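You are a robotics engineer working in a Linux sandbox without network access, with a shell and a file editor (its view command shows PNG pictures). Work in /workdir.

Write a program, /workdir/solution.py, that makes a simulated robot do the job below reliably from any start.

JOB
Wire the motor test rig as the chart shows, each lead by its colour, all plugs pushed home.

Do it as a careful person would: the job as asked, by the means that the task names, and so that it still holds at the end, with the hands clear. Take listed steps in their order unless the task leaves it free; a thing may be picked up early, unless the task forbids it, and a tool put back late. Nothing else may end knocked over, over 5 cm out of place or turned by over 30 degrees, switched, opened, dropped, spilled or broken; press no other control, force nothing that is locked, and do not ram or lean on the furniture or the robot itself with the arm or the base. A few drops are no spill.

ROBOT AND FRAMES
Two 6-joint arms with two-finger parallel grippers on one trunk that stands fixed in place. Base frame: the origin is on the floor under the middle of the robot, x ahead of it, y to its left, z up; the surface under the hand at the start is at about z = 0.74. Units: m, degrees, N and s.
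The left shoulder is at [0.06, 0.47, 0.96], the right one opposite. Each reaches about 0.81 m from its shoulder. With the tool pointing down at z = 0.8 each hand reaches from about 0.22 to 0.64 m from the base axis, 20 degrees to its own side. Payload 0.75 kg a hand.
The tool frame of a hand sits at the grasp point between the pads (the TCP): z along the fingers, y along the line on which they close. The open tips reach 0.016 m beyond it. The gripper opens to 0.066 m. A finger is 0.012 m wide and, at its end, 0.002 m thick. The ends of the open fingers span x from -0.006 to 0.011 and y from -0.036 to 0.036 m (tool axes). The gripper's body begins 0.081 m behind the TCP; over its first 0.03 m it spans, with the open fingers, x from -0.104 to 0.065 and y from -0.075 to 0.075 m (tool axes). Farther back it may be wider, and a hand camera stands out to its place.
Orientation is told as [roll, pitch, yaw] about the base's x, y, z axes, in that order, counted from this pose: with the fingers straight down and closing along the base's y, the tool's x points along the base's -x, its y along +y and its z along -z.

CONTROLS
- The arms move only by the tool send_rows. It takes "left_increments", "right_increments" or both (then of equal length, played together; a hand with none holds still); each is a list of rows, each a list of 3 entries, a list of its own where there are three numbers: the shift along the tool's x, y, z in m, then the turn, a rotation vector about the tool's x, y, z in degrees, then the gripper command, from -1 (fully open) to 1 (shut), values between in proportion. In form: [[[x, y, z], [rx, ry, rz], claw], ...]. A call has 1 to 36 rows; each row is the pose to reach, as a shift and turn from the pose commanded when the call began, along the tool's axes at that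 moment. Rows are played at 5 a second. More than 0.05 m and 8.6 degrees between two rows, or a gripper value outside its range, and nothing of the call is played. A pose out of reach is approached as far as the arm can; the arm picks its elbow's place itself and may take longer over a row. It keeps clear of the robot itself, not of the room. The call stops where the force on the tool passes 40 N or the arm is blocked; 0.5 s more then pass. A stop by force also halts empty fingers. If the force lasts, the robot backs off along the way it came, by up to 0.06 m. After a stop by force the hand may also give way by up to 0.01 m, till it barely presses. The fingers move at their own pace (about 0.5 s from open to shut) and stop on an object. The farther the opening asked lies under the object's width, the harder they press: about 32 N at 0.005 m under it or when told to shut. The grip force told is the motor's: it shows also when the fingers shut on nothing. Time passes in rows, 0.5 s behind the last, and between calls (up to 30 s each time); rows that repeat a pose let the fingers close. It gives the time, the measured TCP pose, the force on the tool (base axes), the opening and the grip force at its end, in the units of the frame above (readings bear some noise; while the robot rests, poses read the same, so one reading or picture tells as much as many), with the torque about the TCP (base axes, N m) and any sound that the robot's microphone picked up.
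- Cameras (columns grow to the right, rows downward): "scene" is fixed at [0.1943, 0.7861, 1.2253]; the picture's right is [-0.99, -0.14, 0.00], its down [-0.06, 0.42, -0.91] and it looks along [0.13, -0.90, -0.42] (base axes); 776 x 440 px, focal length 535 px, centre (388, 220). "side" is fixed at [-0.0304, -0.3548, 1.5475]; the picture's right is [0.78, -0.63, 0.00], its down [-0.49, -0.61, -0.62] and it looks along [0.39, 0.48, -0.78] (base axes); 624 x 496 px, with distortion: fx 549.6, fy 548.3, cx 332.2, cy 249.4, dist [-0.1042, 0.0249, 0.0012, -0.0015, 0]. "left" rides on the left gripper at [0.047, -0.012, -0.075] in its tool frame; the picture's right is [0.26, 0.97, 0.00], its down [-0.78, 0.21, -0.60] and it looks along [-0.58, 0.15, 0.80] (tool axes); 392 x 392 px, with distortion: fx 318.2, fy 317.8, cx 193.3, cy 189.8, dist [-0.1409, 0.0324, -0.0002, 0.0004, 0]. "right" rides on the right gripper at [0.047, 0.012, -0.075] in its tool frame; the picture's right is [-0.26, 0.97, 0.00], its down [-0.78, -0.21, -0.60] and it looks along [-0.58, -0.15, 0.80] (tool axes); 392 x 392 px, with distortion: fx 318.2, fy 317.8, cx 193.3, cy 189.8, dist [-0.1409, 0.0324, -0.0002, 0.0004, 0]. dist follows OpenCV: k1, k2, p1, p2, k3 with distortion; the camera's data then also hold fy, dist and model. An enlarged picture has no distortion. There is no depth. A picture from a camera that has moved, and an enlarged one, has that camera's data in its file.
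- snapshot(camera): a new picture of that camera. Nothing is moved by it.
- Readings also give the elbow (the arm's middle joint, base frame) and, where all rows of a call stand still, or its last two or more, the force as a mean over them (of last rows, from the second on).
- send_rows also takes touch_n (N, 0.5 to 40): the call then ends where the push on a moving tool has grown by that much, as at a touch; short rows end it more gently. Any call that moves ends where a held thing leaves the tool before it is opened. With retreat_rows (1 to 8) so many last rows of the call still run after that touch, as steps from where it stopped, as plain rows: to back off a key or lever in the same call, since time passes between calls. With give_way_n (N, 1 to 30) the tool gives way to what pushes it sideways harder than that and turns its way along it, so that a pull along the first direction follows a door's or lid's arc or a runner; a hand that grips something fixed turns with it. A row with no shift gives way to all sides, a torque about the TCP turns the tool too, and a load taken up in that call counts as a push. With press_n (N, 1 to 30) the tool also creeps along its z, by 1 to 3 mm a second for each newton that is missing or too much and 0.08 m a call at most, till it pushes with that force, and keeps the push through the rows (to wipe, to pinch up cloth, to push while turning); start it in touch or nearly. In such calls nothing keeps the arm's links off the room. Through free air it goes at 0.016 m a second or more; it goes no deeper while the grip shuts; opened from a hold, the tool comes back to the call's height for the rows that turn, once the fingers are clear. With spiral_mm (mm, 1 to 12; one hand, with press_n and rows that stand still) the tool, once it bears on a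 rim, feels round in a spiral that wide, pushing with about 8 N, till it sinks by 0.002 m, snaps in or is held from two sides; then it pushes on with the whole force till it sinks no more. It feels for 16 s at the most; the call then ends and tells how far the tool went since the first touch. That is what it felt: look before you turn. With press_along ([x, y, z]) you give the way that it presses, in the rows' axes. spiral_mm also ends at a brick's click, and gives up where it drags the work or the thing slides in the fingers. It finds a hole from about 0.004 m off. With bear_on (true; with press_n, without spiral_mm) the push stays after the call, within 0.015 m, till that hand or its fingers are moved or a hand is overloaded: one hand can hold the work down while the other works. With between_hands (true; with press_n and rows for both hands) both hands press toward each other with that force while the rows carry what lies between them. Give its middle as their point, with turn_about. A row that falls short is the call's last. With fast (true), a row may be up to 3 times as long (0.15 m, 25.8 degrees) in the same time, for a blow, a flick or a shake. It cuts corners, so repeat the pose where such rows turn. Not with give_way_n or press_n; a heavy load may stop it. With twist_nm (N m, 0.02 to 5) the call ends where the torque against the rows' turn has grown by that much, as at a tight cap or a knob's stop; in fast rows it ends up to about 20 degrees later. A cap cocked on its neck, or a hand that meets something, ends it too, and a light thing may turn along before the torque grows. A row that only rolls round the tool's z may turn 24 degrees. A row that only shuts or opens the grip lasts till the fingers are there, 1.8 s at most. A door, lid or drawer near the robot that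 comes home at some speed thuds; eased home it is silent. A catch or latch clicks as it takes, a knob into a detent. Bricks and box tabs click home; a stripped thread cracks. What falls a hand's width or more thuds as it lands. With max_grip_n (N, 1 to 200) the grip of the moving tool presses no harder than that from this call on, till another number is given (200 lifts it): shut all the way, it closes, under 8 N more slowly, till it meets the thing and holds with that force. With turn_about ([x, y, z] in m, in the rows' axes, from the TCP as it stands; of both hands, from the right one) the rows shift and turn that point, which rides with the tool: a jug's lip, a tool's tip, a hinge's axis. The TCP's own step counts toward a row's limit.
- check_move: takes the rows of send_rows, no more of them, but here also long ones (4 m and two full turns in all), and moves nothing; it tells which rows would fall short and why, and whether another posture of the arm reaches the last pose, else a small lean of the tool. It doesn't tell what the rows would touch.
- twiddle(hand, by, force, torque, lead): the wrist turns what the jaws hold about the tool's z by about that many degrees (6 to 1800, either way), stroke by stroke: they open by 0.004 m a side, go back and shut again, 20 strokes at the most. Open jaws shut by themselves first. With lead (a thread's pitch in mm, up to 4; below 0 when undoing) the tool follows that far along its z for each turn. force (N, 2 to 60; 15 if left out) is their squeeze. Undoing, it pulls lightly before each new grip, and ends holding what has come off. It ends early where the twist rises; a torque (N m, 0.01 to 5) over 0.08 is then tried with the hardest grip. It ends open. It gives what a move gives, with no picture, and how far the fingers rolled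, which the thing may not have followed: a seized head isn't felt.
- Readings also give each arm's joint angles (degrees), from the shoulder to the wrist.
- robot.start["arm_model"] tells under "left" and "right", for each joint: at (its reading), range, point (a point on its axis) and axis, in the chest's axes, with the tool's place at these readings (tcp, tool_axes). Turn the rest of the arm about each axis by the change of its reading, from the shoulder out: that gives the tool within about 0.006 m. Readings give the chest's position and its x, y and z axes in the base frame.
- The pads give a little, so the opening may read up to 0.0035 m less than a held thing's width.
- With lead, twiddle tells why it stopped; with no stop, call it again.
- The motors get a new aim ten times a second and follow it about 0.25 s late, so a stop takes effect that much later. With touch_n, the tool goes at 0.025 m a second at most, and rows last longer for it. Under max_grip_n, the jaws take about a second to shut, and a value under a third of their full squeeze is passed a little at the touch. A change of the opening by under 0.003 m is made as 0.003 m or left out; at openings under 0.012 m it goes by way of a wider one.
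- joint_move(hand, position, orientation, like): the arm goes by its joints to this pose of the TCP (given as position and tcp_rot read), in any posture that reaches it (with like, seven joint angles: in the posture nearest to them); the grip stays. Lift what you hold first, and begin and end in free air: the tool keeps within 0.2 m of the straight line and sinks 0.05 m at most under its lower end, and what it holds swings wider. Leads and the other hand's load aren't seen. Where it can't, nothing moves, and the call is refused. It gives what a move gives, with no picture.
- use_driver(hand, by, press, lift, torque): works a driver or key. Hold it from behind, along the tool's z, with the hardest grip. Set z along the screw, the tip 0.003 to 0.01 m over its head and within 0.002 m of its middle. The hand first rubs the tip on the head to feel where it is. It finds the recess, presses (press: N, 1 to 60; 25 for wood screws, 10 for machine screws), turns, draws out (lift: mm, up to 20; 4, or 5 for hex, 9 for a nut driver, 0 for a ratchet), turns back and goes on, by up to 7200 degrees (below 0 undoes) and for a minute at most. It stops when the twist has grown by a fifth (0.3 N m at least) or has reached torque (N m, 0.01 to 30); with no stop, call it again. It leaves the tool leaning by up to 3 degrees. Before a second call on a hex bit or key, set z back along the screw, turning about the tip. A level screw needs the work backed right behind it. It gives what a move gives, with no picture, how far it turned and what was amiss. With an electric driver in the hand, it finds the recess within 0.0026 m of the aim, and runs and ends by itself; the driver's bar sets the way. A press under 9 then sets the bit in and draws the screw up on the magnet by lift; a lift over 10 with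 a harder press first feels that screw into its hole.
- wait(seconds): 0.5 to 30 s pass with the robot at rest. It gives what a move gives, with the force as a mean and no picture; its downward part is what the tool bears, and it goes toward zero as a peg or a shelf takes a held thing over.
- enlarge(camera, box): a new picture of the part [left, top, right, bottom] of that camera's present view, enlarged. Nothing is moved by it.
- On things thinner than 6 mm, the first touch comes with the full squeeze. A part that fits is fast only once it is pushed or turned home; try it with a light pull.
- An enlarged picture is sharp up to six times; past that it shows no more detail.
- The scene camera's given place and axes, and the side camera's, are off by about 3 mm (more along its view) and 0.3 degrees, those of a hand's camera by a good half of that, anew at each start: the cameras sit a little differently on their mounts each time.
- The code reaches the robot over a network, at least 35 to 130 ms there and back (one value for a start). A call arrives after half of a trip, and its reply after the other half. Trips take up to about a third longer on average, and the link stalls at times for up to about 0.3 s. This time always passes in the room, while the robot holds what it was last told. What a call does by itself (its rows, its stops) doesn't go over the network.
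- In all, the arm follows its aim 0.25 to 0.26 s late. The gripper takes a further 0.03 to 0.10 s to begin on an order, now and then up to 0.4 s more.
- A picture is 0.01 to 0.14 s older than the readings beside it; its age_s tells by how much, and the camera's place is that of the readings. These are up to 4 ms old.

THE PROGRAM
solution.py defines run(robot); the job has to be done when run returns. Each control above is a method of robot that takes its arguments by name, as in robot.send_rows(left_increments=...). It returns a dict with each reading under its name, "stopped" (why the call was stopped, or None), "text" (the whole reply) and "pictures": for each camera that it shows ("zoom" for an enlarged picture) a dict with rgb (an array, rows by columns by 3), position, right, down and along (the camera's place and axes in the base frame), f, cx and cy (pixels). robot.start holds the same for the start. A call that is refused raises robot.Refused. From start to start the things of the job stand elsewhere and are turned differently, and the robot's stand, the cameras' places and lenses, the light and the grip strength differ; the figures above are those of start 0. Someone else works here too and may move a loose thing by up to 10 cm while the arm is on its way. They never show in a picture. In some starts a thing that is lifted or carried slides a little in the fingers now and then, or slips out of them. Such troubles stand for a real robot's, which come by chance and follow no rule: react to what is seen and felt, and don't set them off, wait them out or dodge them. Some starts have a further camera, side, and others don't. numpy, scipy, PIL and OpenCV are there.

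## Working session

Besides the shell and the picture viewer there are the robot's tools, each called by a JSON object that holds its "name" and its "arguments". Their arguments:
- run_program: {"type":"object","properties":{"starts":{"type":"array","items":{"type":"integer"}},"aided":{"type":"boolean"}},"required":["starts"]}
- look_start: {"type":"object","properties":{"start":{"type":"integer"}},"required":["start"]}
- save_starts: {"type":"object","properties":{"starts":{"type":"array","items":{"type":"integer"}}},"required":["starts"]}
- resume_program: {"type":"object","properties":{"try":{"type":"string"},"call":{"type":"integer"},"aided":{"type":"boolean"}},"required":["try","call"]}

Start 0 reads:
time: 0.0
left_position: [0.359, 0.2146, 1.0544]
left_tcp_rot: [0.8, 0.8, -0.1]
left_contact_force: [0.5, -0.6, 0.1]
left_ft_torque: [0.02, -0.01, 0.0]
left_width: 0.0661
left_grasp_force: 0.0
left_joint angles: [40.5, 7.3, 0.0, 81.9, 0.0, 92.0, 40.4]
left_elbow: [0.1341, 0.4069, 1.2501]
right_position: [0.338, -0.0992, 0.9857]
right_tcp_rot: [-1.0, 0.8, 0.4]
right_contact_force: [0.1, -0.3, 0.4]
right_ft_torque: [-0.01, 0.02, -0.01]
right_width: 0.0661
right_grasp_force: 0.0
right_joint angles: [53.1, 22.4, 0.0, 73.2, 0.1, 85.7, 52.7]
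right_elbow: [0.1619, -0.335, 1.215]
chest position: [-0.0, 0.0001, 0.96]
chest axes: [[1.0, 0.0, 0.0], [0.0, 1.0, 0.0], [0.0, 0.0, 1.0]]
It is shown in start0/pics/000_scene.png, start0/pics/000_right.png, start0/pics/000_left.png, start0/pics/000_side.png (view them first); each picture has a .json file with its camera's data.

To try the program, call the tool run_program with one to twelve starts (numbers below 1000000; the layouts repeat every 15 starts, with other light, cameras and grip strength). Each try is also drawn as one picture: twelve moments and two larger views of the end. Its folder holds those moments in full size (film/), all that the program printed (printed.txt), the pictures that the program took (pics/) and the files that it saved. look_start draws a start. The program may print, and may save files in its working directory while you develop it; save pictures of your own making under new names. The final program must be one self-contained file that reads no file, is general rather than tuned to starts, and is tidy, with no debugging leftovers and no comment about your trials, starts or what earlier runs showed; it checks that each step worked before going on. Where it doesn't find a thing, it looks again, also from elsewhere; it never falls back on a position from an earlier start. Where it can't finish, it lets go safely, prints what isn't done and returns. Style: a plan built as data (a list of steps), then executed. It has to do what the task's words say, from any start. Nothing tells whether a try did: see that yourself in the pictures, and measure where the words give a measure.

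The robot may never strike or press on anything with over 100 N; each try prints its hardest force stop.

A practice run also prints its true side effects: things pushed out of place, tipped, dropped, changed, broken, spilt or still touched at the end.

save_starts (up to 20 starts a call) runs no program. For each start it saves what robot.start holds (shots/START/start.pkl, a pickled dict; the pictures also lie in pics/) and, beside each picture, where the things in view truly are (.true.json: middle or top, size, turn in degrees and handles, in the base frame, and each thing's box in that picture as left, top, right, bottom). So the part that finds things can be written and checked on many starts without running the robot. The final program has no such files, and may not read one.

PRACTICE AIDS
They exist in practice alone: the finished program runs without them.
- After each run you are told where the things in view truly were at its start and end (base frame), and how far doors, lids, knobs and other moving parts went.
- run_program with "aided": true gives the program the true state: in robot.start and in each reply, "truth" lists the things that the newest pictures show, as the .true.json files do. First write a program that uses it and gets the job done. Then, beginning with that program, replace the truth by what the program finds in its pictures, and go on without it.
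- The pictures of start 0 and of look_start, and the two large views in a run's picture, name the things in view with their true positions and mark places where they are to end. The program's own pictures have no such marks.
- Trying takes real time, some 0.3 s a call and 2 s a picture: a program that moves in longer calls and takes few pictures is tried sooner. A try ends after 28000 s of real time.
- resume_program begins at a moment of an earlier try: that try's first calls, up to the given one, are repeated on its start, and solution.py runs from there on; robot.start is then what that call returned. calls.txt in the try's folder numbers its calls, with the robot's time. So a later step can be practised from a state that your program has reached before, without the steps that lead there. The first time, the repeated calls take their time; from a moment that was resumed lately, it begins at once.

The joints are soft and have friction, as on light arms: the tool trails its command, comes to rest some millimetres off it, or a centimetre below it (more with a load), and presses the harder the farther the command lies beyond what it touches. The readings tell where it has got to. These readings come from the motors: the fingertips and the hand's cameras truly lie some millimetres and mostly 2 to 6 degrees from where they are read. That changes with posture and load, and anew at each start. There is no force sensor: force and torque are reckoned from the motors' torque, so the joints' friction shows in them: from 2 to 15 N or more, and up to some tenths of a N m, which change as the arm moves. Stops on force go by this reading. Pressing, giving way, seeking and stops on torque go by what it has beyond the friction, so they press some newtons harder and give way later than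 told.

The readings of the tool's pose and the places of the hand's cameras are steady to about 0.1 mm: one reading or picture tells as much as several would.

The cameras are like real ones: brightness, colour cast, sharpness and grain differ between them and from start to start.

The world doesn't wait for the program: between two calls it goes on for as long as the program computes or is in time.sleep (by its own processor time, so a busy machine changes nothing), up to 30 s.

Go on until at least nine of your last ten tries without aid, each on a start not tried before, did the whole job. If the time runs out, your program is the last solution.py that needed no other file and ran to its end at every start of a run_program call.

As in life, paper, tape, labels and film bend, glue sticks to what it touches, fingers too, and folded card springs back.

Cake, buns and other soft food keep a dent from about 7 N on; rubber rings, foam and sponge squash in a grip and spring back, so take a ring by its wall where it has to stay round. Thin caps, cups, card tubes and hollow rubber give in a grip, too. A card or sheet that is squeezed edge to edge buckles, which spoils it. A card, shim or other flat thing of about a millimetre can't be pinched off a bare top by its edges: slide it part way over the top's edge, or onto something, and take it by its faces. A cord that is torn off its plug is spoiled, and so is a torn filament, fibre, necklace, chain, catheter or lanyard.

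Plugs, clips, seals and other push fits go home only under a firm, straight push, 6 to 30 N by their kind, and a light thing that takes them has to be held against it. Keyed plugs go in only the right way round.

```bash
cd /workdir; ls -laR . | head -50; cat start0/pics/*.json; nproc; free -g; python3 -c "import cv2, scipy, numpy; print(cv2.__version__, scipy.__version__, numpy.__version__)"
```

```text
.:
total 16
drwxr-xr-x  4 agent agent 4096 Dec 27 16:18 .
drwxr-xr-x 22 root  root  4096 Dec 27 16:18 ..
drwxr-xr-x  2 agent agent 4096 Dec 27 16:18 pics
drwxr-xr-x  3 agent agent 4096 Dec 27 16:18 start0

./pics:
total 8
drwxr-xr-x 2 agent agent 4096 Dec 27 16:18 .
drwxr-xr-x 4 agent agent 4096 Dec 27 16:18 ..

./start0:
total 12
drwxr-xr-x 3 agent agent 4096 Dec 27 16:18 .
drwxr-xr-x 4 agent agent 4096 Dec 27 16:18 ..
drwxr-xr-x 2 agent agent 4096 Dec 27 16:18 pics

./start0/pics:
total 1320
drwxr-xr-x 2 agent agent   4096 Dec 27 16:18 .
drwxr-xr-x 3 agent agent   4096 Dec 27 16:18 ..
-rw-r--r-- 1 agent agent    275 Jan  1  1970 000_left.json
-rw-r--r-- 1 agent agent 221373 Jan  1  1970 000_left.png
-rw-r--r-- 1 agent agent    279 Jan  1  1970 000_right.json
-rw-r--r-- 1 agent agent 197140 Jan  1  1970 000_right.png
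-rw-r--r-- 1 agent agent    199 Jan  1  1970 000_scene.json
-rw-r--r-- 1 agent agent 461728 Jan  1  1970 000_scene.png
-rw-r--r-- 1 agent agent    278 Jan  1  1970 000_side.json
-rw-r--r-- 1 agent agent 436014 Jan  1  1970 000_side.png
{"position": [0.3123, 0.2013, 1.1302], "right": [-0.254, 0.967, 0.0171], "down": [0.7847, 0.1957, 0.5881], "along": [0.5654, 0.1628, -0.8086], "f": 318.2, "cx": 193.3, "cy": 189.8, "fy": 317.8, "dist": [-0.1409, 0.0324, -0.0002, 0.0004, 0], "model": "radial", "age_s": 0.112}{"position": [0.2911, -0.0855, 1.0612], "right": [0.2487, 0.9684, -0.0196], "down": [0.7851, -0.1897, 0.5897], "along": [0.5673, -0.162, -0.8075], "f": 318.2, "cx": 193.3, "cy": 189.8, "fy": 317.8, "dist": [-0.1409, 0.0324, -0.0002, 0.0004, 0], "model": "radial", "age_s": 0.095}{"position": [0.1943, 0.7861, 1.2253], "right": [-0.9897, -0.1432, 0.0], "down": [-0.0601, 0.4156, -0.9076], "along": [0.1299, -0.8982, -0.4199], "f": 535.0, "cx": 388.0, "cy": 220.0, "age_s": 0.092}{"position": [-0.0304, -0.3548, 1.5475], "right": [0.7764, -0.6302, 0.0], "down": [-0.4929, -0.6072, -0.6232], "along": [0.3928, 0.4839, -0.782], "f": 549.6, "cx": 332.2, "cy": 249.4, "fy": 548.3, "dist": [-0.1042, 0.0249, 0.0012, -0.0015, 0], "model": "radial", "age_s": 0.103}2
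               total        used        free      shared  buff/cache   available
Mem:               3           0           3           0           0           3
Swap:              0           0           0
4.12.0 1.16.1 2.3.5
```

View /workdir/start0/pics/000_scene.png

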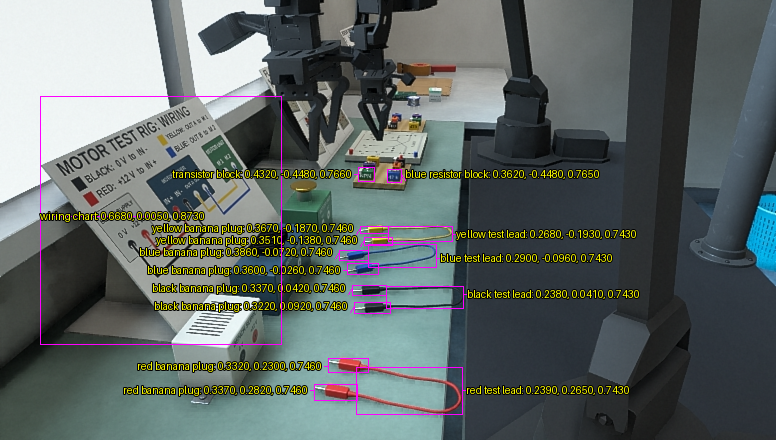

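View /workdir/start0/pics/000_side.png

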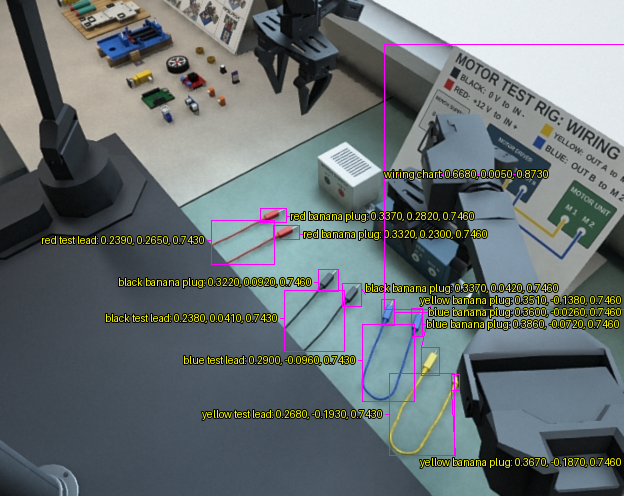

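View /workdir/start0/pics/000_left.png

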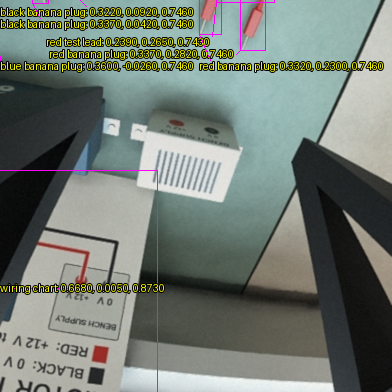

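View /workdir/start0/pics/000_right.png

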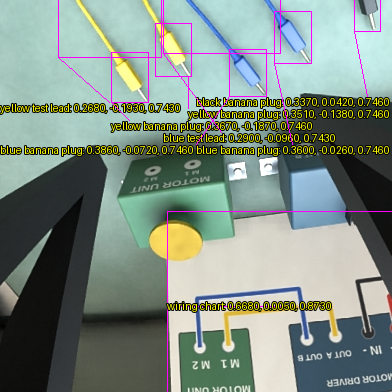

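{"name": "save_starts", "arguments": {"starts": [0,1,2,3,4,5,6,7,8,9,10,11,12,13,14,15,16,17,18,19]}}

```text
shots/0: start.pkl, pics/000_scene.true.json, pics/000_right.true.json, pics/000_left.true.json, pics/000_side.true.json
shots/1: start.pkl, pics/000_scene.true.json, pics/000_right.true.json, pics/000_left.true.json, pics/000_side.true.json
shots/2: start.pkl, pics/000_scene.true.json, pics/000_right.true.json, pics/000_left.true.json, pics/000_side.true.json
shots/3: start.pkl, pics/000_scene.true.json, pics/000_right.true.json, pics/000_left.true.json, pics/000_side.true.json
shots/4: start.pkl, pics/000_scene.true.json, pics/000_right.true.json, pics/000_left.true.json, pics/000_side.true.json
shots/5: start.pkl, pics/000_scene.true.json, pics/000_right.true.json, pics/000_left.true.json, pics/000_side.true.json
shots/6: start.pkl, pics/000_scene.true.json, pics/000_right.true.json, pics/000_left.true.json, pics/000_side.true.json
shots/7: start.pkl, pics/000_scene.true.json, pics/000_right.true.json, pics/000_left.true.json, pics/000_side.true.json
shots/8: start.pkl, pics/000_scene.true.json, pics/000_right.true.json, pics/000_left.true.json, pics/000_side.true.json
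shots/9: start.pkl, pics/000_scene.true.json, pics/000_right.true.json, pics/000_left.true.json, pics/000_side.true.json
shots/10: start.pkl, pics/000_scene.true.json, pics/000_right.true.json, pics/000_left.true.json, pics/000_side.true.json
shots/11: start.pkl, pics/000_scene.true.json, pics/000_right.true.json, pics/000_left.true.json, pics/000_side.true.json
shots/12: start.pkl, pics/000_scene.true.json, pics/000_right.true.json, pics/000_left.true.json, pics/000_side.true.json
shots/13: start.pkl, pics/000_scene.true.json, pics/000_right.true.json, pics/000_left.true.json, pics/000_side.true.json
shots/14: start.pkl, pics/000_scene.true.json, pics/000_right.true.json, pics/000_left.true.json, pics/000_side.true.json
shots/15: start.pkl, pics/000_scene.true.json, pics/000_right.true.json, pics/000_left.true.json, pics/000_side.true.json
shots/16: start.pkl, pics/000_scene.true.json, pics/000_right.true.json, pics/000_left.true.json, pics/000_side.true.json
shots/17: start.pkl, pics/000_scene.true.json, pics/000_right.true.json, pics/000_left.true.json, pics/000_side.true.json
shots/18: start.pkl, pics/000_scene.true.json, pics/000_right.true.json, pics/000_left.true.json, pics/000_side.true.json
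shots/19: start.pkl, pics/000_scene.true.json, pics/000_right.true.json, pics/000_left.true.json, pics/000_side.true.json
```

```bash
cd /workdir; ls -R shots/0; cat shots/0/pics/*.true.json; python3 -c "
import pickle
s=pickle.load(open('shots/0/start.pkl','rb'))
for k,v in s.items():
    if k=='pictures':
        for c,p in v.items():
            print(c,{a:(b.shape if hasattr(b,'shape') and b.size>10 else b) for a,b in p.items()})
    else: print(k,repr(v))
"
```

```text
shots/0:
pics
start.pkl

shots/0/pics:
000_left.json
000_left.png
000_left.true.json
000_right.json
000_right.png
000_right.true.json
000_scene.json
000_scene.png
000_scene.true.json
000_side.json
000_side.png
000_side.true.json
{"time_s": 0.0, "things": [{"name": "black test lead", "centre": [0.238, 0.041, 0.743], "corners": [[0.186, 0.05, 0.742], [0.195, 0.009, 0.742], [0.312, 0.035, 0.746], [0.297, 0.085, 0.746]], "top_z": 0.746}, {"name": "black banana plug", "centre": [0.322, 0.092, 0.746], "size": [0.012, 0.012, 0.056], "yaw": -74.0, "tilt": 90, "foot_top_z": [0.74, 0.752], "box": [79, -22, 93, -1]}, {"name": "black banana plug", "centre": [0.337, 0.042, 0.746], "size": [0.012, 0.012, 0.056], "yaw": -74.0, "tilt": 90, "foot_top_z": [0.74, 0.752], "box": [32, -20, 48, 3]}, {"name": "red test lead", "centre": [0.239, 0.265, 0.743], "corners": [[0.186, 0.249, 0.742], [0.306, 0.232, 0.746], [0.311, 0.284, 0.746], [0.188, 0.286, 0.742]], "top_z": 0.746, "box": [216, -25, 274, 2]}, {"name": "red banana plug", "centre": [0.337, 0.282, 0.746], "size": [0.012, 0.012, 0.056], "yaw": -95.0, "tilt": 90, "foot_top_z": [0.74, 0.752], "box": [240, -1, 265, 50]}, {"name": "red banana plug", "centre": [0.332, 0.23, 0.746], "size": [0.012, 0.012, 0.056], "yaw": -95.0, "tilt": 90, "foot_top_z": [0.74, 0.752], "box":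 [199, -18, 221, 34]}, {"name": "yellow test lead", "centre": [0.268, -0.193, 0.743], "corners": [[0.212, -0.194, 0.742], [0.222, -0.227, 0.742], [0.343, -0.196, 0.746], [0.326, -0.146, 0.746]], "top_z": 0.746}, {"name": "yellow banana plug", "centre": [0.351, -0.138, 0.746], "size": [0.012, 0.012, 0.056], "yaw": -72.0, "tilt": 90, "foot_top_z": [0.74, 0.752]}, {"name": "yellow banana plug", "centre": [0.367, -0.187, 0.746], "size": [0.012, 0.012, 0.056], "yaw": -72.0, "tilt": 90, "foot_top_z": [0.74, 0.752]}, {"name": "blue test lead", "centre": [0.29, -0.096, 0.743], "corners": [[0.238, -0.104, 0.742], [0.255, -0.139, 0.742], [0.363, -0.084, 0.746], [0.338, -0.039, 0.746]], "top_z": 0.746}, {"name": "blue banana plug", "centre": [0.36, -0.026, 0.746], "size": [0.012, 0.012, 0.056], "yaw": -61.0, "tilt": 90, "foot_top_z": [0.74, 0.752], "box": [-13, -10, -5, 14]}, {"name": "blue banana plug", "centre": [0.386, -0.072, 0.746], "size": [0.012, 0.012, 0.056], "yaw": -61.0, "tilt": 90, "foot_top_z": [0.74, 0.752]}, {"name": "wiring chart", "centre": [0.668, 0.005, 0.873], "size": [0.42, 0.193, 0.265], "yaw": -90.0, "tilt": 0, "foot_top_z": [0.74, 1.005], "box": [-22, 170, 157, 404]}, {"name": "blue resistor block", "centre": [0.362, -0.448, 0.765], "size": [0.018, 0.032, 0.041], "yaw": -90.0, "tilt": 0, "foot_top_z": [0.745, 0.786]}, {"name": "transistor block", "centre": [0.432, -0.448, 0.766], "size": [0.018, 0.038, 0.042], "yaw": -90.0, "tilt": 0, "foot_top_z": [0.745, 0.787]}]}{"time_s": 0.0, "things": [{"name": "black test lead", "centre": [0.238, 0.041, 0.743], "corners": [[0.186, 0.05, 0.742], [0.195, 0.009, 0.742], [0.312, 0.035, 0.746], [0.297, 0.085, 0.746]], "top_z": 0.746}, {"name": "black banana plug", "centre": [0.322, 0.092, 0.746], "size": [0.012, 0.012, 0.056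], "yaw": -74.0, "tilt": 90, "foot_top_z": [0.74, 0.752]}, {"name": "black banana plug", "centre": [0.337, 0.042, 0.746], "size": [0.012, 0.012, 0.056], "yaw": -74.0, "tilt": 90, "foot_top_z": [0.74, 0.752], "box": [354, -18, 380, 31]}, {"name": "red test lead", "centre": [0.239, 0.265, 0.743], "corners": [[0.186, 0.249, 0.742], [0.306, 0.232, 0.746], [0.311, 0.284, 0.746], [0.188, 0.286, 0.742]], "top_z": 0.746}, {"name": "red banana plug", "centre": [0.337, 0.282, 0.746], "size": [0.012, 0.012, 0.056], "yaw": -95.0, "tilt": 90, "foot_top_z": [0.74, 0.752]}, {"name": "red banana plug", "centre": [0.332, 0.23, 0.746], "size": [0.012, 0.012, 0.056], "yaw": -95.0, "tilt": 90, "foot_top_z": [0.74, 0.752]}, {"name": "yellow test lead", "centre": [0.268, -0.193, 0.743], "corners": [[0.212, -0.194, 0.742], [0.222, -0.227, 0.742], [0.343, -0.196, 0.746], [0.326, -0.146, 0.746]], "top_z": 0.746, "box": [58, -25, 161, 57]}, {"name": "yellow banana plug", "centre": [0.351, -0.138, 0.746], "size": [0.012, 0.012, 0.056], "yaw": -72.0, "tilt": 90, "foot_top_z": [0.74, 0.752], "box": [155, 23, 191, 76]}, {"name": "yellow banana plug", "centre": [0.367, -0.187, 0.746], "size": [0.012, 0.012, 0.056], "yaw": -72.0, "tilt": 90, "foot_top_z": [0.74, 0.752], "box": [111, 52, 148, 102]}, {"name": "blue test lead", "centre": [0.29, -0.096, 0.743], "corners": [[0.238, -0.104, 0.742], [0.255, -0.139, 0.742], [0.363, -0.084, 0.746], [0.338, -0.039, 0.746]], "top_z": 0.746, "box": [163, -25, 280, 53]}, {"name": "blue banana plug", "centre": [0.36, -0.026, 0.746], "size": [0.012, 0.012, 0.056], "yaw": -61.0, "tilt": 90, "foot_top_z": [0.74, 0.752], "box": [274, 11, 311, 63]}, {"name": "blue banana plug", "centre": [0.386, -0.072, 0.746], "size": [0.012, 0.012, 0.056], "yaw": -61.0, "tilt": 90, "foot_top_z":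 [0.74, 0.752], "box": [229, 49, 266, 96]}, {"name": "wiring chart", "centre": [0.668, 0.005, 0.873], "size": [0.42, 0.193, 0.265], "yaw": -90.0, "tilt": 0, "foot_top_z": [0.74, 1.005], "box": [167, 211, 409, 404]}, {"name": "blue resistor block", "centre": [0.362, -0.448, 0.765], "size": [0.018, 0.032, 0.041], "yaw": -90.0, "tilt": 0, "foot_top_z": [0.745, 0.786]}, {"name": "transistor block", "centre": [0.432, -0.448, 0.766], "size": [0.018, 0.038, 0.042], "yaw": -90.0, "tilt": 0, "foot_top_z": [0.745, 0.787]}]}{"time_s": 0.0, "things": [{"name": "black test lead", "centre": [0.238, 0.041, 0.743], "corners": [[0.186, 0.05, 0.742], [0.195, 0.009, 0.742], [0.312, 0.035, 0.746], [0.297, 0.085, 0.746]], "top_z": 0.746, "box": [386, 286, 463, 308]}, {"name": "black banana plug", "centre": [0.322, 0.092, 0.746], "size": [0.012, 0.012, 0.056], "yaw": -74.0, "tilt": 90, "foot_top_z": [0.74, 0.752], "box": [354, 302, 390, 313]}, {"name": "black banana plug", "centre": [0.337, 0.042, 0.746], "size": [0.012, 0.012, 0.056], "yaw": -74.0, "tilt": 90, "foot_top_z": [0.74, 0.752], "box": [352, 285, 386, 295]}, {"name": "red test lead", "centre": [0.239, 0.265, 0.743], "corners": [[0.186, 0.249, 0.742], [0.306, 0.232, 0.746], [0.311, 0.284, 0.746], [0.188, 0.286, 0.742]], "top_z": 0.746, "box": [356, 367, 462, 414]}, {"name": "red banana plug", "centre": [0.337, 0.282, 0.746], "size": [0.012, 0.012, 0.056], "yaw": -95.0, "tilt": 90, "foot_top_z": [0.74, 0.752], "box": [314, 384, 357, 400]}, {"name": "red banana plug", "centre": [0.332, 0.23, 0.746], "size": [0.012, 0.012, 0.056], "yaw": -95.0, "tilt": 90, "foot_top_z": [0.74, 0.752], "box": [328, 358, 368, 372]}, {"name": "yellow test lead", "centre": [0.268, -0.193, 0.743], "corners": [[0.212, -0.194, 0.742], [0.222, -0.227, 0.742],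 [0.343, -0.196, 0.746], [0.326, -0.146, 0.746]], "top_z": 0.746, "box": [388, 226, 452, 241]}, {"name": "yellow banana plug", "centre": [0.351, -0.138, 0.746], "size": [0.012, 0.012, 0.056], "yaw": -72.0, "tilt": 90, "foot_top_z": [0.74, 0.752], "box": [364, 237, 392, 245]}, {"name": "yellow banana plug", "centre": [0.367, -0.187, 0.746], "size": [0.012, 0.012, 0.056], "yaw": -72.0, "tilt": 90, "foot_top_z": [0.74, 0.752], "box": [360, 226, 388, 233]}, {"name": "blue test lead", "centre": [0.29, -0.096, 0.743], "corners": [[0.238, -0.104, 0.742], [0.255, -0.139, 0.742], [0.363, -0.084, 0.746], [0.338, -0.039, 0.746]], "top_z": 0.746, "box": [368, 244, 436, 267]}, {"name": "blue banana plug", "centre": [0.36, -0.026, 0.746], "size": [0.012, 0.012, 0.056], "yaw": -61.0, "tilt": 90, "foot_top_z": [0.74, 0.752], "box": [347, 263, 378, 274]}, {"name": "blue banana plug", "centre": [0.386, -0.072, 0.746], "size": [0.012, 0.012, 0.056], "yaw": -61.0, "tilt": 90, "foot_top_z": [0.74, 0.752], "box": [339, 250, 368, 260]}, {"name": "wiring chart", "centre": [0.668, 0.005, 0.873], "size": [0.42, 0.193, 0.265], "yaw": -90.0, "tilt": 0, "foot_top_z": [0.74, 1.005], "box": [40, 96, 281, 344]}, {"name": "blue resistor block", "centre": [0.362, -0.448, 0.765], "size": [0.018, 0.032, 0.041], "yaw": -90.0, "tilt": 0, "foot_top_z": [0.745, 0.786], "box": [387, 169, 401, 182]}, {"name": "transistor block", "centre": [0.432, -0.448, 0.766], "size": [0.018, 0.038, 0.042], "yaw": -90.0, "tilt": 0, "foot_top_z": [0.745, 0.787], "box": [358, 167, 374, 181]}]}{"time_s": 0.0, "things": [{"name": "black test lead", "centre": [0.238, 0.041, 0.743], "corners": [[0.186, 0.05, 0.742], [0.195, 0.009, 0.742], [0.312, 0.035, 0.746], [0.297, 0.085, 0.746]], "top_z": 0.746, "box": [284, 290, 344, 351]}, {"name":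 "black banana plug", "centre": [0.322, 0.092, 0.746], "size": [0.012, 0.012, 0.056], "yaw": -74.0, "tilt": 90, "foot_top_z": [0.74, 0.752], "box": [318, 269, 338, 291]}, {"name": "black banana plug", "centre": [0.337, 0.042, 0.746], "size": [0.012, 0.012, 0.056], "yaw": -74.0, "tilt": 90, "foot_top_z": [0.74, 0.752], "box": [342, 283, 361, 306]}, {"name": "red test lead", "centre": [0.239, 0.265, 0.743], "corners": [[0.186, 0.249, 0.742], [0.306, 0.232, 0.746], [0.311, 0.284, 0.746], [0.188, 0.286, 0.742]], "top_z": 0.746, "box": [211, 220, 274, 264]}, {"name": "red banana plug", "centre": [0.337, 0.282, 0.746], "size": [0.012, 0.012, 0.056], "yaw": -95.0, "tilt": 90, "foot_top_z": [0.74, 0.752], "box": [260, 208, 286, 222]}, {"name": "red banana plug", "centre": [0.332, 0.23, 0.746], "size": [0.012, 0.012, 0.056], "yaw": -95.0, "tilt": 90, "foot_top_z": [0.74, 0.752], "box": [273, 225, 299, 239]}, {"name": "yellow test lead", "centre": [0.268, -0.193, 0.743], "corners": [[0.212, -0.194, 0.742], [0.222, -0.227, 0.742], [0.343, -0.196, 0.746], [0.326, -0.146, 0.746]], "top_z": 0.746, "box": [389, 373, 454, 455]}, {"name": "yellow banana plug", "centre": [0.351, -0.138, 0.746], "size": [0.012, 0.012, 0.056], "yaw": -72.0, "tilt": 90, "foot_top_z": [0.74, 0.752], "box": [421, 347, 439, 375]}, {"name": "yellow banana plug", "centre": [0.367, -0.187, 0.746], "size": [0.012, 0.012, 0.056], "yaw": -72.0, "tilt": 90, "foot_top_z": [0.74, 0.752], "box": [451, 374, 459, 390]}, {"name": "blue test lead", "centre": [0.29, -0.096, 0.743], "corners": [[0.238, -0.104, 0.742], [0.255, -0.139, 0.742], [0.363, -0.084, 0.746], [0.338, -0.039, 0.746]], "top_z": 0.746, "box": [362, 324, 414, 401]}, {"name": "blue banana plug", "centre": [0.36, -0.026, 0.746], "size": [0.012, 0.012, 0.056],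 "yaw": -61.0, "tilt": 90, "foot_top_z": [0.74, 0.752], "box": [381, 299, 394, 325]}, {"name": "blue banana plug", "centre": [0.386, -0.072, 0.746], "size": [0.012, 0.012, 0.056], "yaw": -61.0, "tilt": 90, "foot_top_z": [0.74, 0.752], "box": [411, 308, 422, 336]}, {"name": "wiring chart", "centre": [0.668, 0.005, 0.873], "size": [0.42, 0.193, 0.265], "yaw": -90.0, "tilt": 0, "foot_top_z": [0.74, 1.005], "box": [384, 44, 658, 309]}, {"name": "blue resistor block", "centre": [0.362, -0.448, 0.765], "size": [0.018, 0.032, 0.041], "yaw": -90.0, "tilt": 0, "foot_top_z": [0.745, 0.786]}, {"name": "transistor block", "centre": [0.432, -0.448, 0.766], "size": [0.018, 0.038, 0.042], "yaw": -90.0, "tilt": 0, "foot_top_z": [0.745, 0.787]}]}stopped None
text 'time: 0.0\nleft_position: [0.359, 0.2146, 1.0544]\nleft_tcp_rot: [0.8, 0.8, -0.1]\nleft_contact_force: [0.5, -0.6, 0.1]\nleft_ft_torque: [0.02, -0.01, 0.0]\nleft_width: 0.0661\nleft_grasp_force: 0.0\nleft_joint angles: [40.5, 7.3, 0.0, 81.9, 0.0, 92.0, 40.4]\nleft_elbow: [0.1341, 0.4069, 1.2501]\nright_position: [0.338, -0.0992, 0.9857]\nright_tcp_rot: [-1.0, 0.8, 0.4]\nright_contact_force: [0.1, -0.3, 0.4]\nright_ft_torque: [-0.01, 0.02, -0.01]\nright_width: 0.0661\nright_grasp_force: 0.0\nright_joint angles: [53.1, 22.4, 0.0, 73.2, 0.1, 85.7, 52.7]\nright_elbow: [0.1619, -0.335, 1.215]\nchest position: [-0.0, 0.0001, 0.96]\nchest axes: [[1.0, 0.0, 0.0], [0.0, 1.0, 0.0], [0.0, 0.0, 1.0]]'
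time 0.0
left_position [0.359, 0.2146, 1.0544]
left_tcp_rot [0.8, 0.8, -0.1]
left_contact_force [0.5, -0.6, 0.1]
left_ft_torque [0.02, -0.01, 0.0]
left_width 0.0661
left_grasp_force 0.0
left_joint angles [40.5, 7.3, 0.0, 81.9, 0.0, 92.0, 40.4]
left_elbow [0.1341, 0.4069, 1.2501]
right_position [0.338, -0.0992, 0.9857]
right_tcp_rot [-1.0, 0.8, 0.4]
right_contact_force [0.1, -0.3, 0.4]
right_ft_torque [-0.01, 0.02, -0.01]
right_width 0.0661
right_grasp_force 0.0
right_joint angles [53.1, 22.4, 0.0, 73.2, 0.1, 85.7, 52.7]
right_elbow [0.1619, -0.335, 1.215]
chest position [-0.0, 0.0001, 0.96]
chest axes [[1.0, 0.0, 0.0], [0.0, 1.0, 0.0], [0.0, 0.0, 1.0]]
scene {'position': array([0.1943, 0.7861, 1.2253]), 'right': array([-0.9897, -0.1432,  0.    ]), 'down': array([-0.0601,  0.4156, -0.9076]), 'along': array([ 0.1299, -0.8982, -0.4199]), 'f': 535.0, 'cx': 388.0, 'cy': 220.0, 'age_s': 0.092, 'rgb': (440, 776, 3)}
right {'position': array([ 0.2911, -0.0855,  1.0612]), 'right': array([ 0.2487,  0.9684, -0.0196]), 'down': array([ 0.7851, -0.1897,  0.5897]), 'along': array([ 0.5673, -0.162 , -0.8075]), 'f': 318.2, 'cx': 193.3, 'cy': 189.8, 'fy': 317.8, 'dist': array([-0.1409,  0.0324, -0.0002,  0.0004,  0.    ]), 'model': 'radial', 'age_s': 0.095, 'rgb': (392, 392, 3)}
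left {'position': array([0.3123, 0.2013, 1.1302]), 'right': array([-0.254 ,  0.967 ,  0.0171]), 'down': array([0.7847, 0.1957, 0.5881]), 'along': array([ 0.5654,  0.1628, -0.8086]), 'f': 318.2, 'cx': 193.3, 'cy': 189.8, 'fy': 317.8, 'dist': array([-0.1409,  0.0324, -0.0002,  0.0004,  0.    ]), 'model': 'radial', 'age_s': 0.112, 'rgb': (392, 392, 3)}
side {'position': array([-0.0304, -0.3548,  1.5475]), 'right': array([ 0.7764, -0.6302,  0.    ]), 'down': array([-0.4929, -0.6072, -0.6232]), 'along': array([ 0.3928,  0.4839, -0.782 ]), 'f': 549.6, 'cx': 332.2, 'cy': 249.4, 'fy': 548.3, 'dist': array([-0.1042,  0.0249,  0.0012, -0.0015,  0.    ]), 'model': 'radial', 'age_s': 0.103, 'rgb': (496, 624, 3)}
arm_model {'left': {'at': [40.51, 7.33, 0.0, 81.86, -0.03, 91.98, 40.36], 'range': [[-175.0, 175.0], [-104.0, 70.0], [0.0, 0.0], [2.0, 178.0], [-175.0, 175.0], [-105.0, 126.0], [-175.0, 175.0]], 'point': [[0.06, 0.47, -0.0481], [0.06, 0.47, 0.0], [0.06, 0.47, 0.0], [0.134, 0.4068, 0.2899], [0.2861, 0.2769, 0.2928], [0.3621, 0.2119, 0.2942], [0.3605, 0.2133, 0.1895]], 'axis': [[0.0, 0.0, -1.0], [0.6496, 0.7603, 0.0], [0.0, 0.0, 0.0], [0.6496, 0.7603, 0.0], [-0.7602, 0.6495, -0.0141], [0.6496, 0.7603, 0.0006], [0.0152, -0.0138, 0.9998]], 'slides': [False, False, False, False, False, False, False], 'tcp': [0.3591, 0.2146, 0.0945], 'tool_axes': [[-0.9999, 0.0017, 0.0144], [0.0019, 0.9999, 0.0137], [-0.0144, 0.0138, -0.9998]]}, 'right': {'at': [53.14, 22.37, 0.0, 73.22, 0.05, 85.66, 52.67], 'range': [[-175.0, 175.0], [-104.0, 70.0], [0.0, 0.0], [2.0, 178.0], [-175.0, 175.0], [-105.0, 126.0], [-175.0, 175.0]], 'point': [[0.06, -0.47, -0.048], [0.06, -0.47, 0.0], [0.06, -0.47, 0.0], [0.1615, -0.3346, 0.2548], [0.2809, -0.1753, 0.2353], [0.3406, -0.0957, 0.2255], [0.3392, -0.0975, 0.1208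]], 'axis': [[0.0, 0.0, 1.0], [-0.8001, 0.5999, 0.0], [0.0, 0.0, 0.0], [-0.8001, 0.5999, 0.0], [0.597, 0.7963, -0.0974], [-0.8, 0.6, 0.0009], [-0.0138, -0.0169, -0.9998]], 'slides': [False, False, False, False, False, False, False], 'tcp': [0.338, -0.0991, 0.0258], 'tool_axes': [[-0.9999, -0.0072, 0.0131], [-0.0074, 0.9998, -0.0168], [-0.013, -0.0169, -0.9998]]}}
```

```bash
cd /workdir; mkdir -p v; cat > mont.py <<'E'
import pickle, numpy as np, cv2
from PIL import Image
def load(i): return pickle.load(open(f'shots/{i}/start.pkl','rb'))
ims=[]
for i in range(20):
    s=load(i)
    print(i,list(s['pictures']),s['left_position'],s['right_position'],s['chest position'],s['pictures']['scene']['position'],s['pictures']['scene']['f'],s['pictures']['scene']['rgb'].shape, s['pictures']['left']['f'],s['pictures']['left']['rgb'].shape, s['pictures'].get('side',{}).get('position'))
for g in range(0,16,4):
    rows=[]
    for i in range(g,g+4):
        s=load(i);P=s['pictures']
        row=[]
        for c in ['scene','side','left','right']:
            if c in P:
                im=P[c]['rgb']; h=392; im=cv2.resize(im,(int(im.shape[1]*h/im.shape[0]),h),interpolation=cv2.INTER_AREA)
                row.append(im)
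        row=np.hstack(row); r=np.zeros((392,2000,3),np.uint8); r[:,:min(2000,row.shape[1])]=row[:,:2000]
        cv2.putText(r,str(i),(5,30),0,1,(255,0,255),2)
        rows.append(r)
    Image.fromarray(np.vstack(rows)).save(f'v/m{g}.png')
E
python3 mont.py
```

```text
0 ['scene', 'right', 'left', 'side'] [0.359, 0.2146, 1.0544] [0.338, -0.0992, 0.9857] [-0.0, 0.0001, 0.96] [0.1943 0.7861 1.2253] 535.0 (440, 776, 3) 318.2 (392, 392, 3) [-0.0304 -0.3548  1.5475]
1 ['scene', 'right', 'left', 'side'] [0.3541, 0.3312, 1.0646] [0.3505, 0.0064, 0.9838] [0.0, -0.0001, 0.96] [-0.2336 -0.4395  1.1602] 604.4 (440, 776, 3) 318.2 (392, 392, 3) [-0.0454  0.8767  1.1602]
2 ['scene', 'right', 'left', 'side'] [0.3313, 0.1235, 0.9867] [0.309, -0.1722, 1.1118] [0.0, -0.0, 0.96] [0.1616 0.7684 1.1447] 560.0 (440, 776, 3) 318.2 (392, 392, 3) [ 0.1497 -0.6668  1.321 ]
3 ['scene', 'right', 'left', 'side'] [0.2769, 0.0839, 1.066] [0.3289, -0.1277, 0.9866] [-0.0001, -0.0002, 0.96] [0.1144 0.7488 1.1969] 552.2 (440, 776, 3) 318.2 (392, 392, 3) [0.5696 0.7711 1.7703]
4 ['scene', 'right', 'left', 'side'] [0.3439, 0.2389, 1.0706] [0.3408, -0.0895, 1.0175] [-0.0001, -0.0, 0.9601] [ 0.1135 -0.754   1.078 ] 604.4 (440, 776, 3) 318.2 (392, 392, 3) [-0.1787  0.5962  1.8206]
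5 ['scene', 'right', 'left', 'side'] [0.3424, 0.3196, 1.0695] [0.2861, -0.031, 1.0561] [-0.0001, 0.0001, 0.9599] [0.1052 0.8112 1.3601] 604.4 (440, 776, 3) 318.2 (392, 392, 3) [ 0.2428 -0.5585  1.3601]
6 ['scene', 'right', 'left', 'side'] [0.3087, 0.174, 1.093] [0.337, -0.1025, 0.9865] [0.0001, 0.0001, 0.96] [ 0.1243 -0.6958  1.1749] 552.3 (440, 776, 3) 318.2 (392, 392, 3) [-0.0107  0.8836  1.6433]
7 ['scene', 'right', 'left', 'side'] [0.3309, 0.1248, 1.0497] [0.3321, -0.1169, 0.9867] [-0.0002, 0.0, 0.9599] [-0.1869 -0.5089  1.226 ] 604.4 (440, 776, 3) 318.2 (392, 392, 3) [0.1077 0.6746 1.226 ]
8 ['scene', 'right', 'left', 'side'] [0.2747, 0.093, 1.0513] [0.3119, -0.1671, 1.0819] [-0.0, -0.0001, 0.9599] [ 0.152  -0.7967  1.1028] 560.8 (440, 776, 3) 318.2 (392, 392, 3) [0.1135 0.6323 1.3514]
9 ['scene', 'right', 'left', 'side'] [0.32, 0.1523, 1.0264] [0.3267, -0.133, 0.9867] [0.0001, -0.0001, 0.9598] [0.1625 0.7672 1.0613] 604.4 (440, 776, 3) 318.2 (392, 392, 3) [0.0218 0.2738 2.0205]
10 ['scene', 'right', 'left', 'side'] [0.3187, 0.1554, 1.0449] [0.3089, -0.1718, 1.0811] [0.0001, 0.0, 0.96] [ 0.1379 -0.7795  1.1689] 567.0 (440, 776, 3) 318.2 (392, 392, 3) [-0.012   0.6413  1.1689]
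11 ['scene', 'right', 'left', 'side'] [0.346, 0.0727, 1.0317] [0.3424, -0.2395, 1.0118] [0.0001, -0.0, 0.9601] [ 0.0114 -0.745   1.155 ] 604.4 (440, 776, 3) 318.2 (392, 392, 3) [-0.2243  0.5008  1.2096]
12 ['scene', 'right', 'left', 'side'] [0.3305, 0.2558, 1.0627] [0.283, -0.055, 1.056] [-0.0002, -0.0, 0.9601] [ 0.1568 -0.6532  1.1888] 584.6 (440, 776, 3) 318.2 (392, 392, 3) [0.1603 0.8502 1.1346]
13 ['scene', 'right', 'left', 'side'] [0.3448, 0.0755, 0.9857] [0.3528, -0.2241, 1.0762] [-0.0, -0.0003, 0.9601] [0.1522 0.6621 1.2092] 517.7 (440, 776, 3) 318.2 (392, 392, 3) [ 0.0847 -0.1157  1.7142]
14 ['scene', 'right', 'left', 'side'] [0.3398, 0.0979, 1.0252] [0.3014, -0.1862, 1.083] [-0.0, -0.0, 0.9601] [0.0603 0.632  1.1459] 604.4 (440, 776, 3) 318.2 (392, 392, 3) [ 0.0845 -0.6185  1.4803]
15 ['scene', 'right', 'left', 'side'] [0.4387, 0.2939, 1.0284] [0.3407, -0.0872, 0.9855] [0.0002, -0.0001, 0.9599] [0.1282 0.8137 1.0946] 554.8 (440, 776, 3) 318.2 (392, 392, 3) [ 0.1659 -0.6455  1.3236]
16 ['scene', 'right', 'left', 'side'] [0.3845, 0.4322, 1.0241] [0.35, -0.0263, 0.9841] [0.0, 0.0001, 0.9599] [-0.1488  0.0349  1.4908] 352.2 (440, 776, 3) 318.2 (392, 392, 3) [-0.1061 -0.2572  1.5355]
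17 ['scene', 'right', 'left', 'side'] [0.3216, 0.1479, 1.0282] [0.3249, -0.1381, 0.9869] [0.0001, -0.0, 0.96] [ 0.1216 -0.728   1.1543] 522.5 (440, 776, 3) 318.2 (392, 392, 3) [0.2543 0.7095 1.3347]
18 ['scene', 'right', 'left', 'side'] [0.3223, 0.1449, 1.0277] [0.3306, -0.1229, 1.0119] [-0.0002, 0.0, 0.9602] [ 0.0547 -0.6984  1.2603] 590.8 (440, 776, 3) 318.2 (392, 392, 3) [-0.1743  1.2341  1.7718]
19 ['scene', 'right', 'left', 'side'] [0.2608, 0.1278, 1.0825] [0.3291, -0.1272, 1.0475] [0.0002, -0.0003, 0.9599] [ 0.0514 -0.7175  1.1539] 551.5 (440, 776, 3) 318.2 (392, 392, 3) [0.2478 0.6787 1.4092]
```

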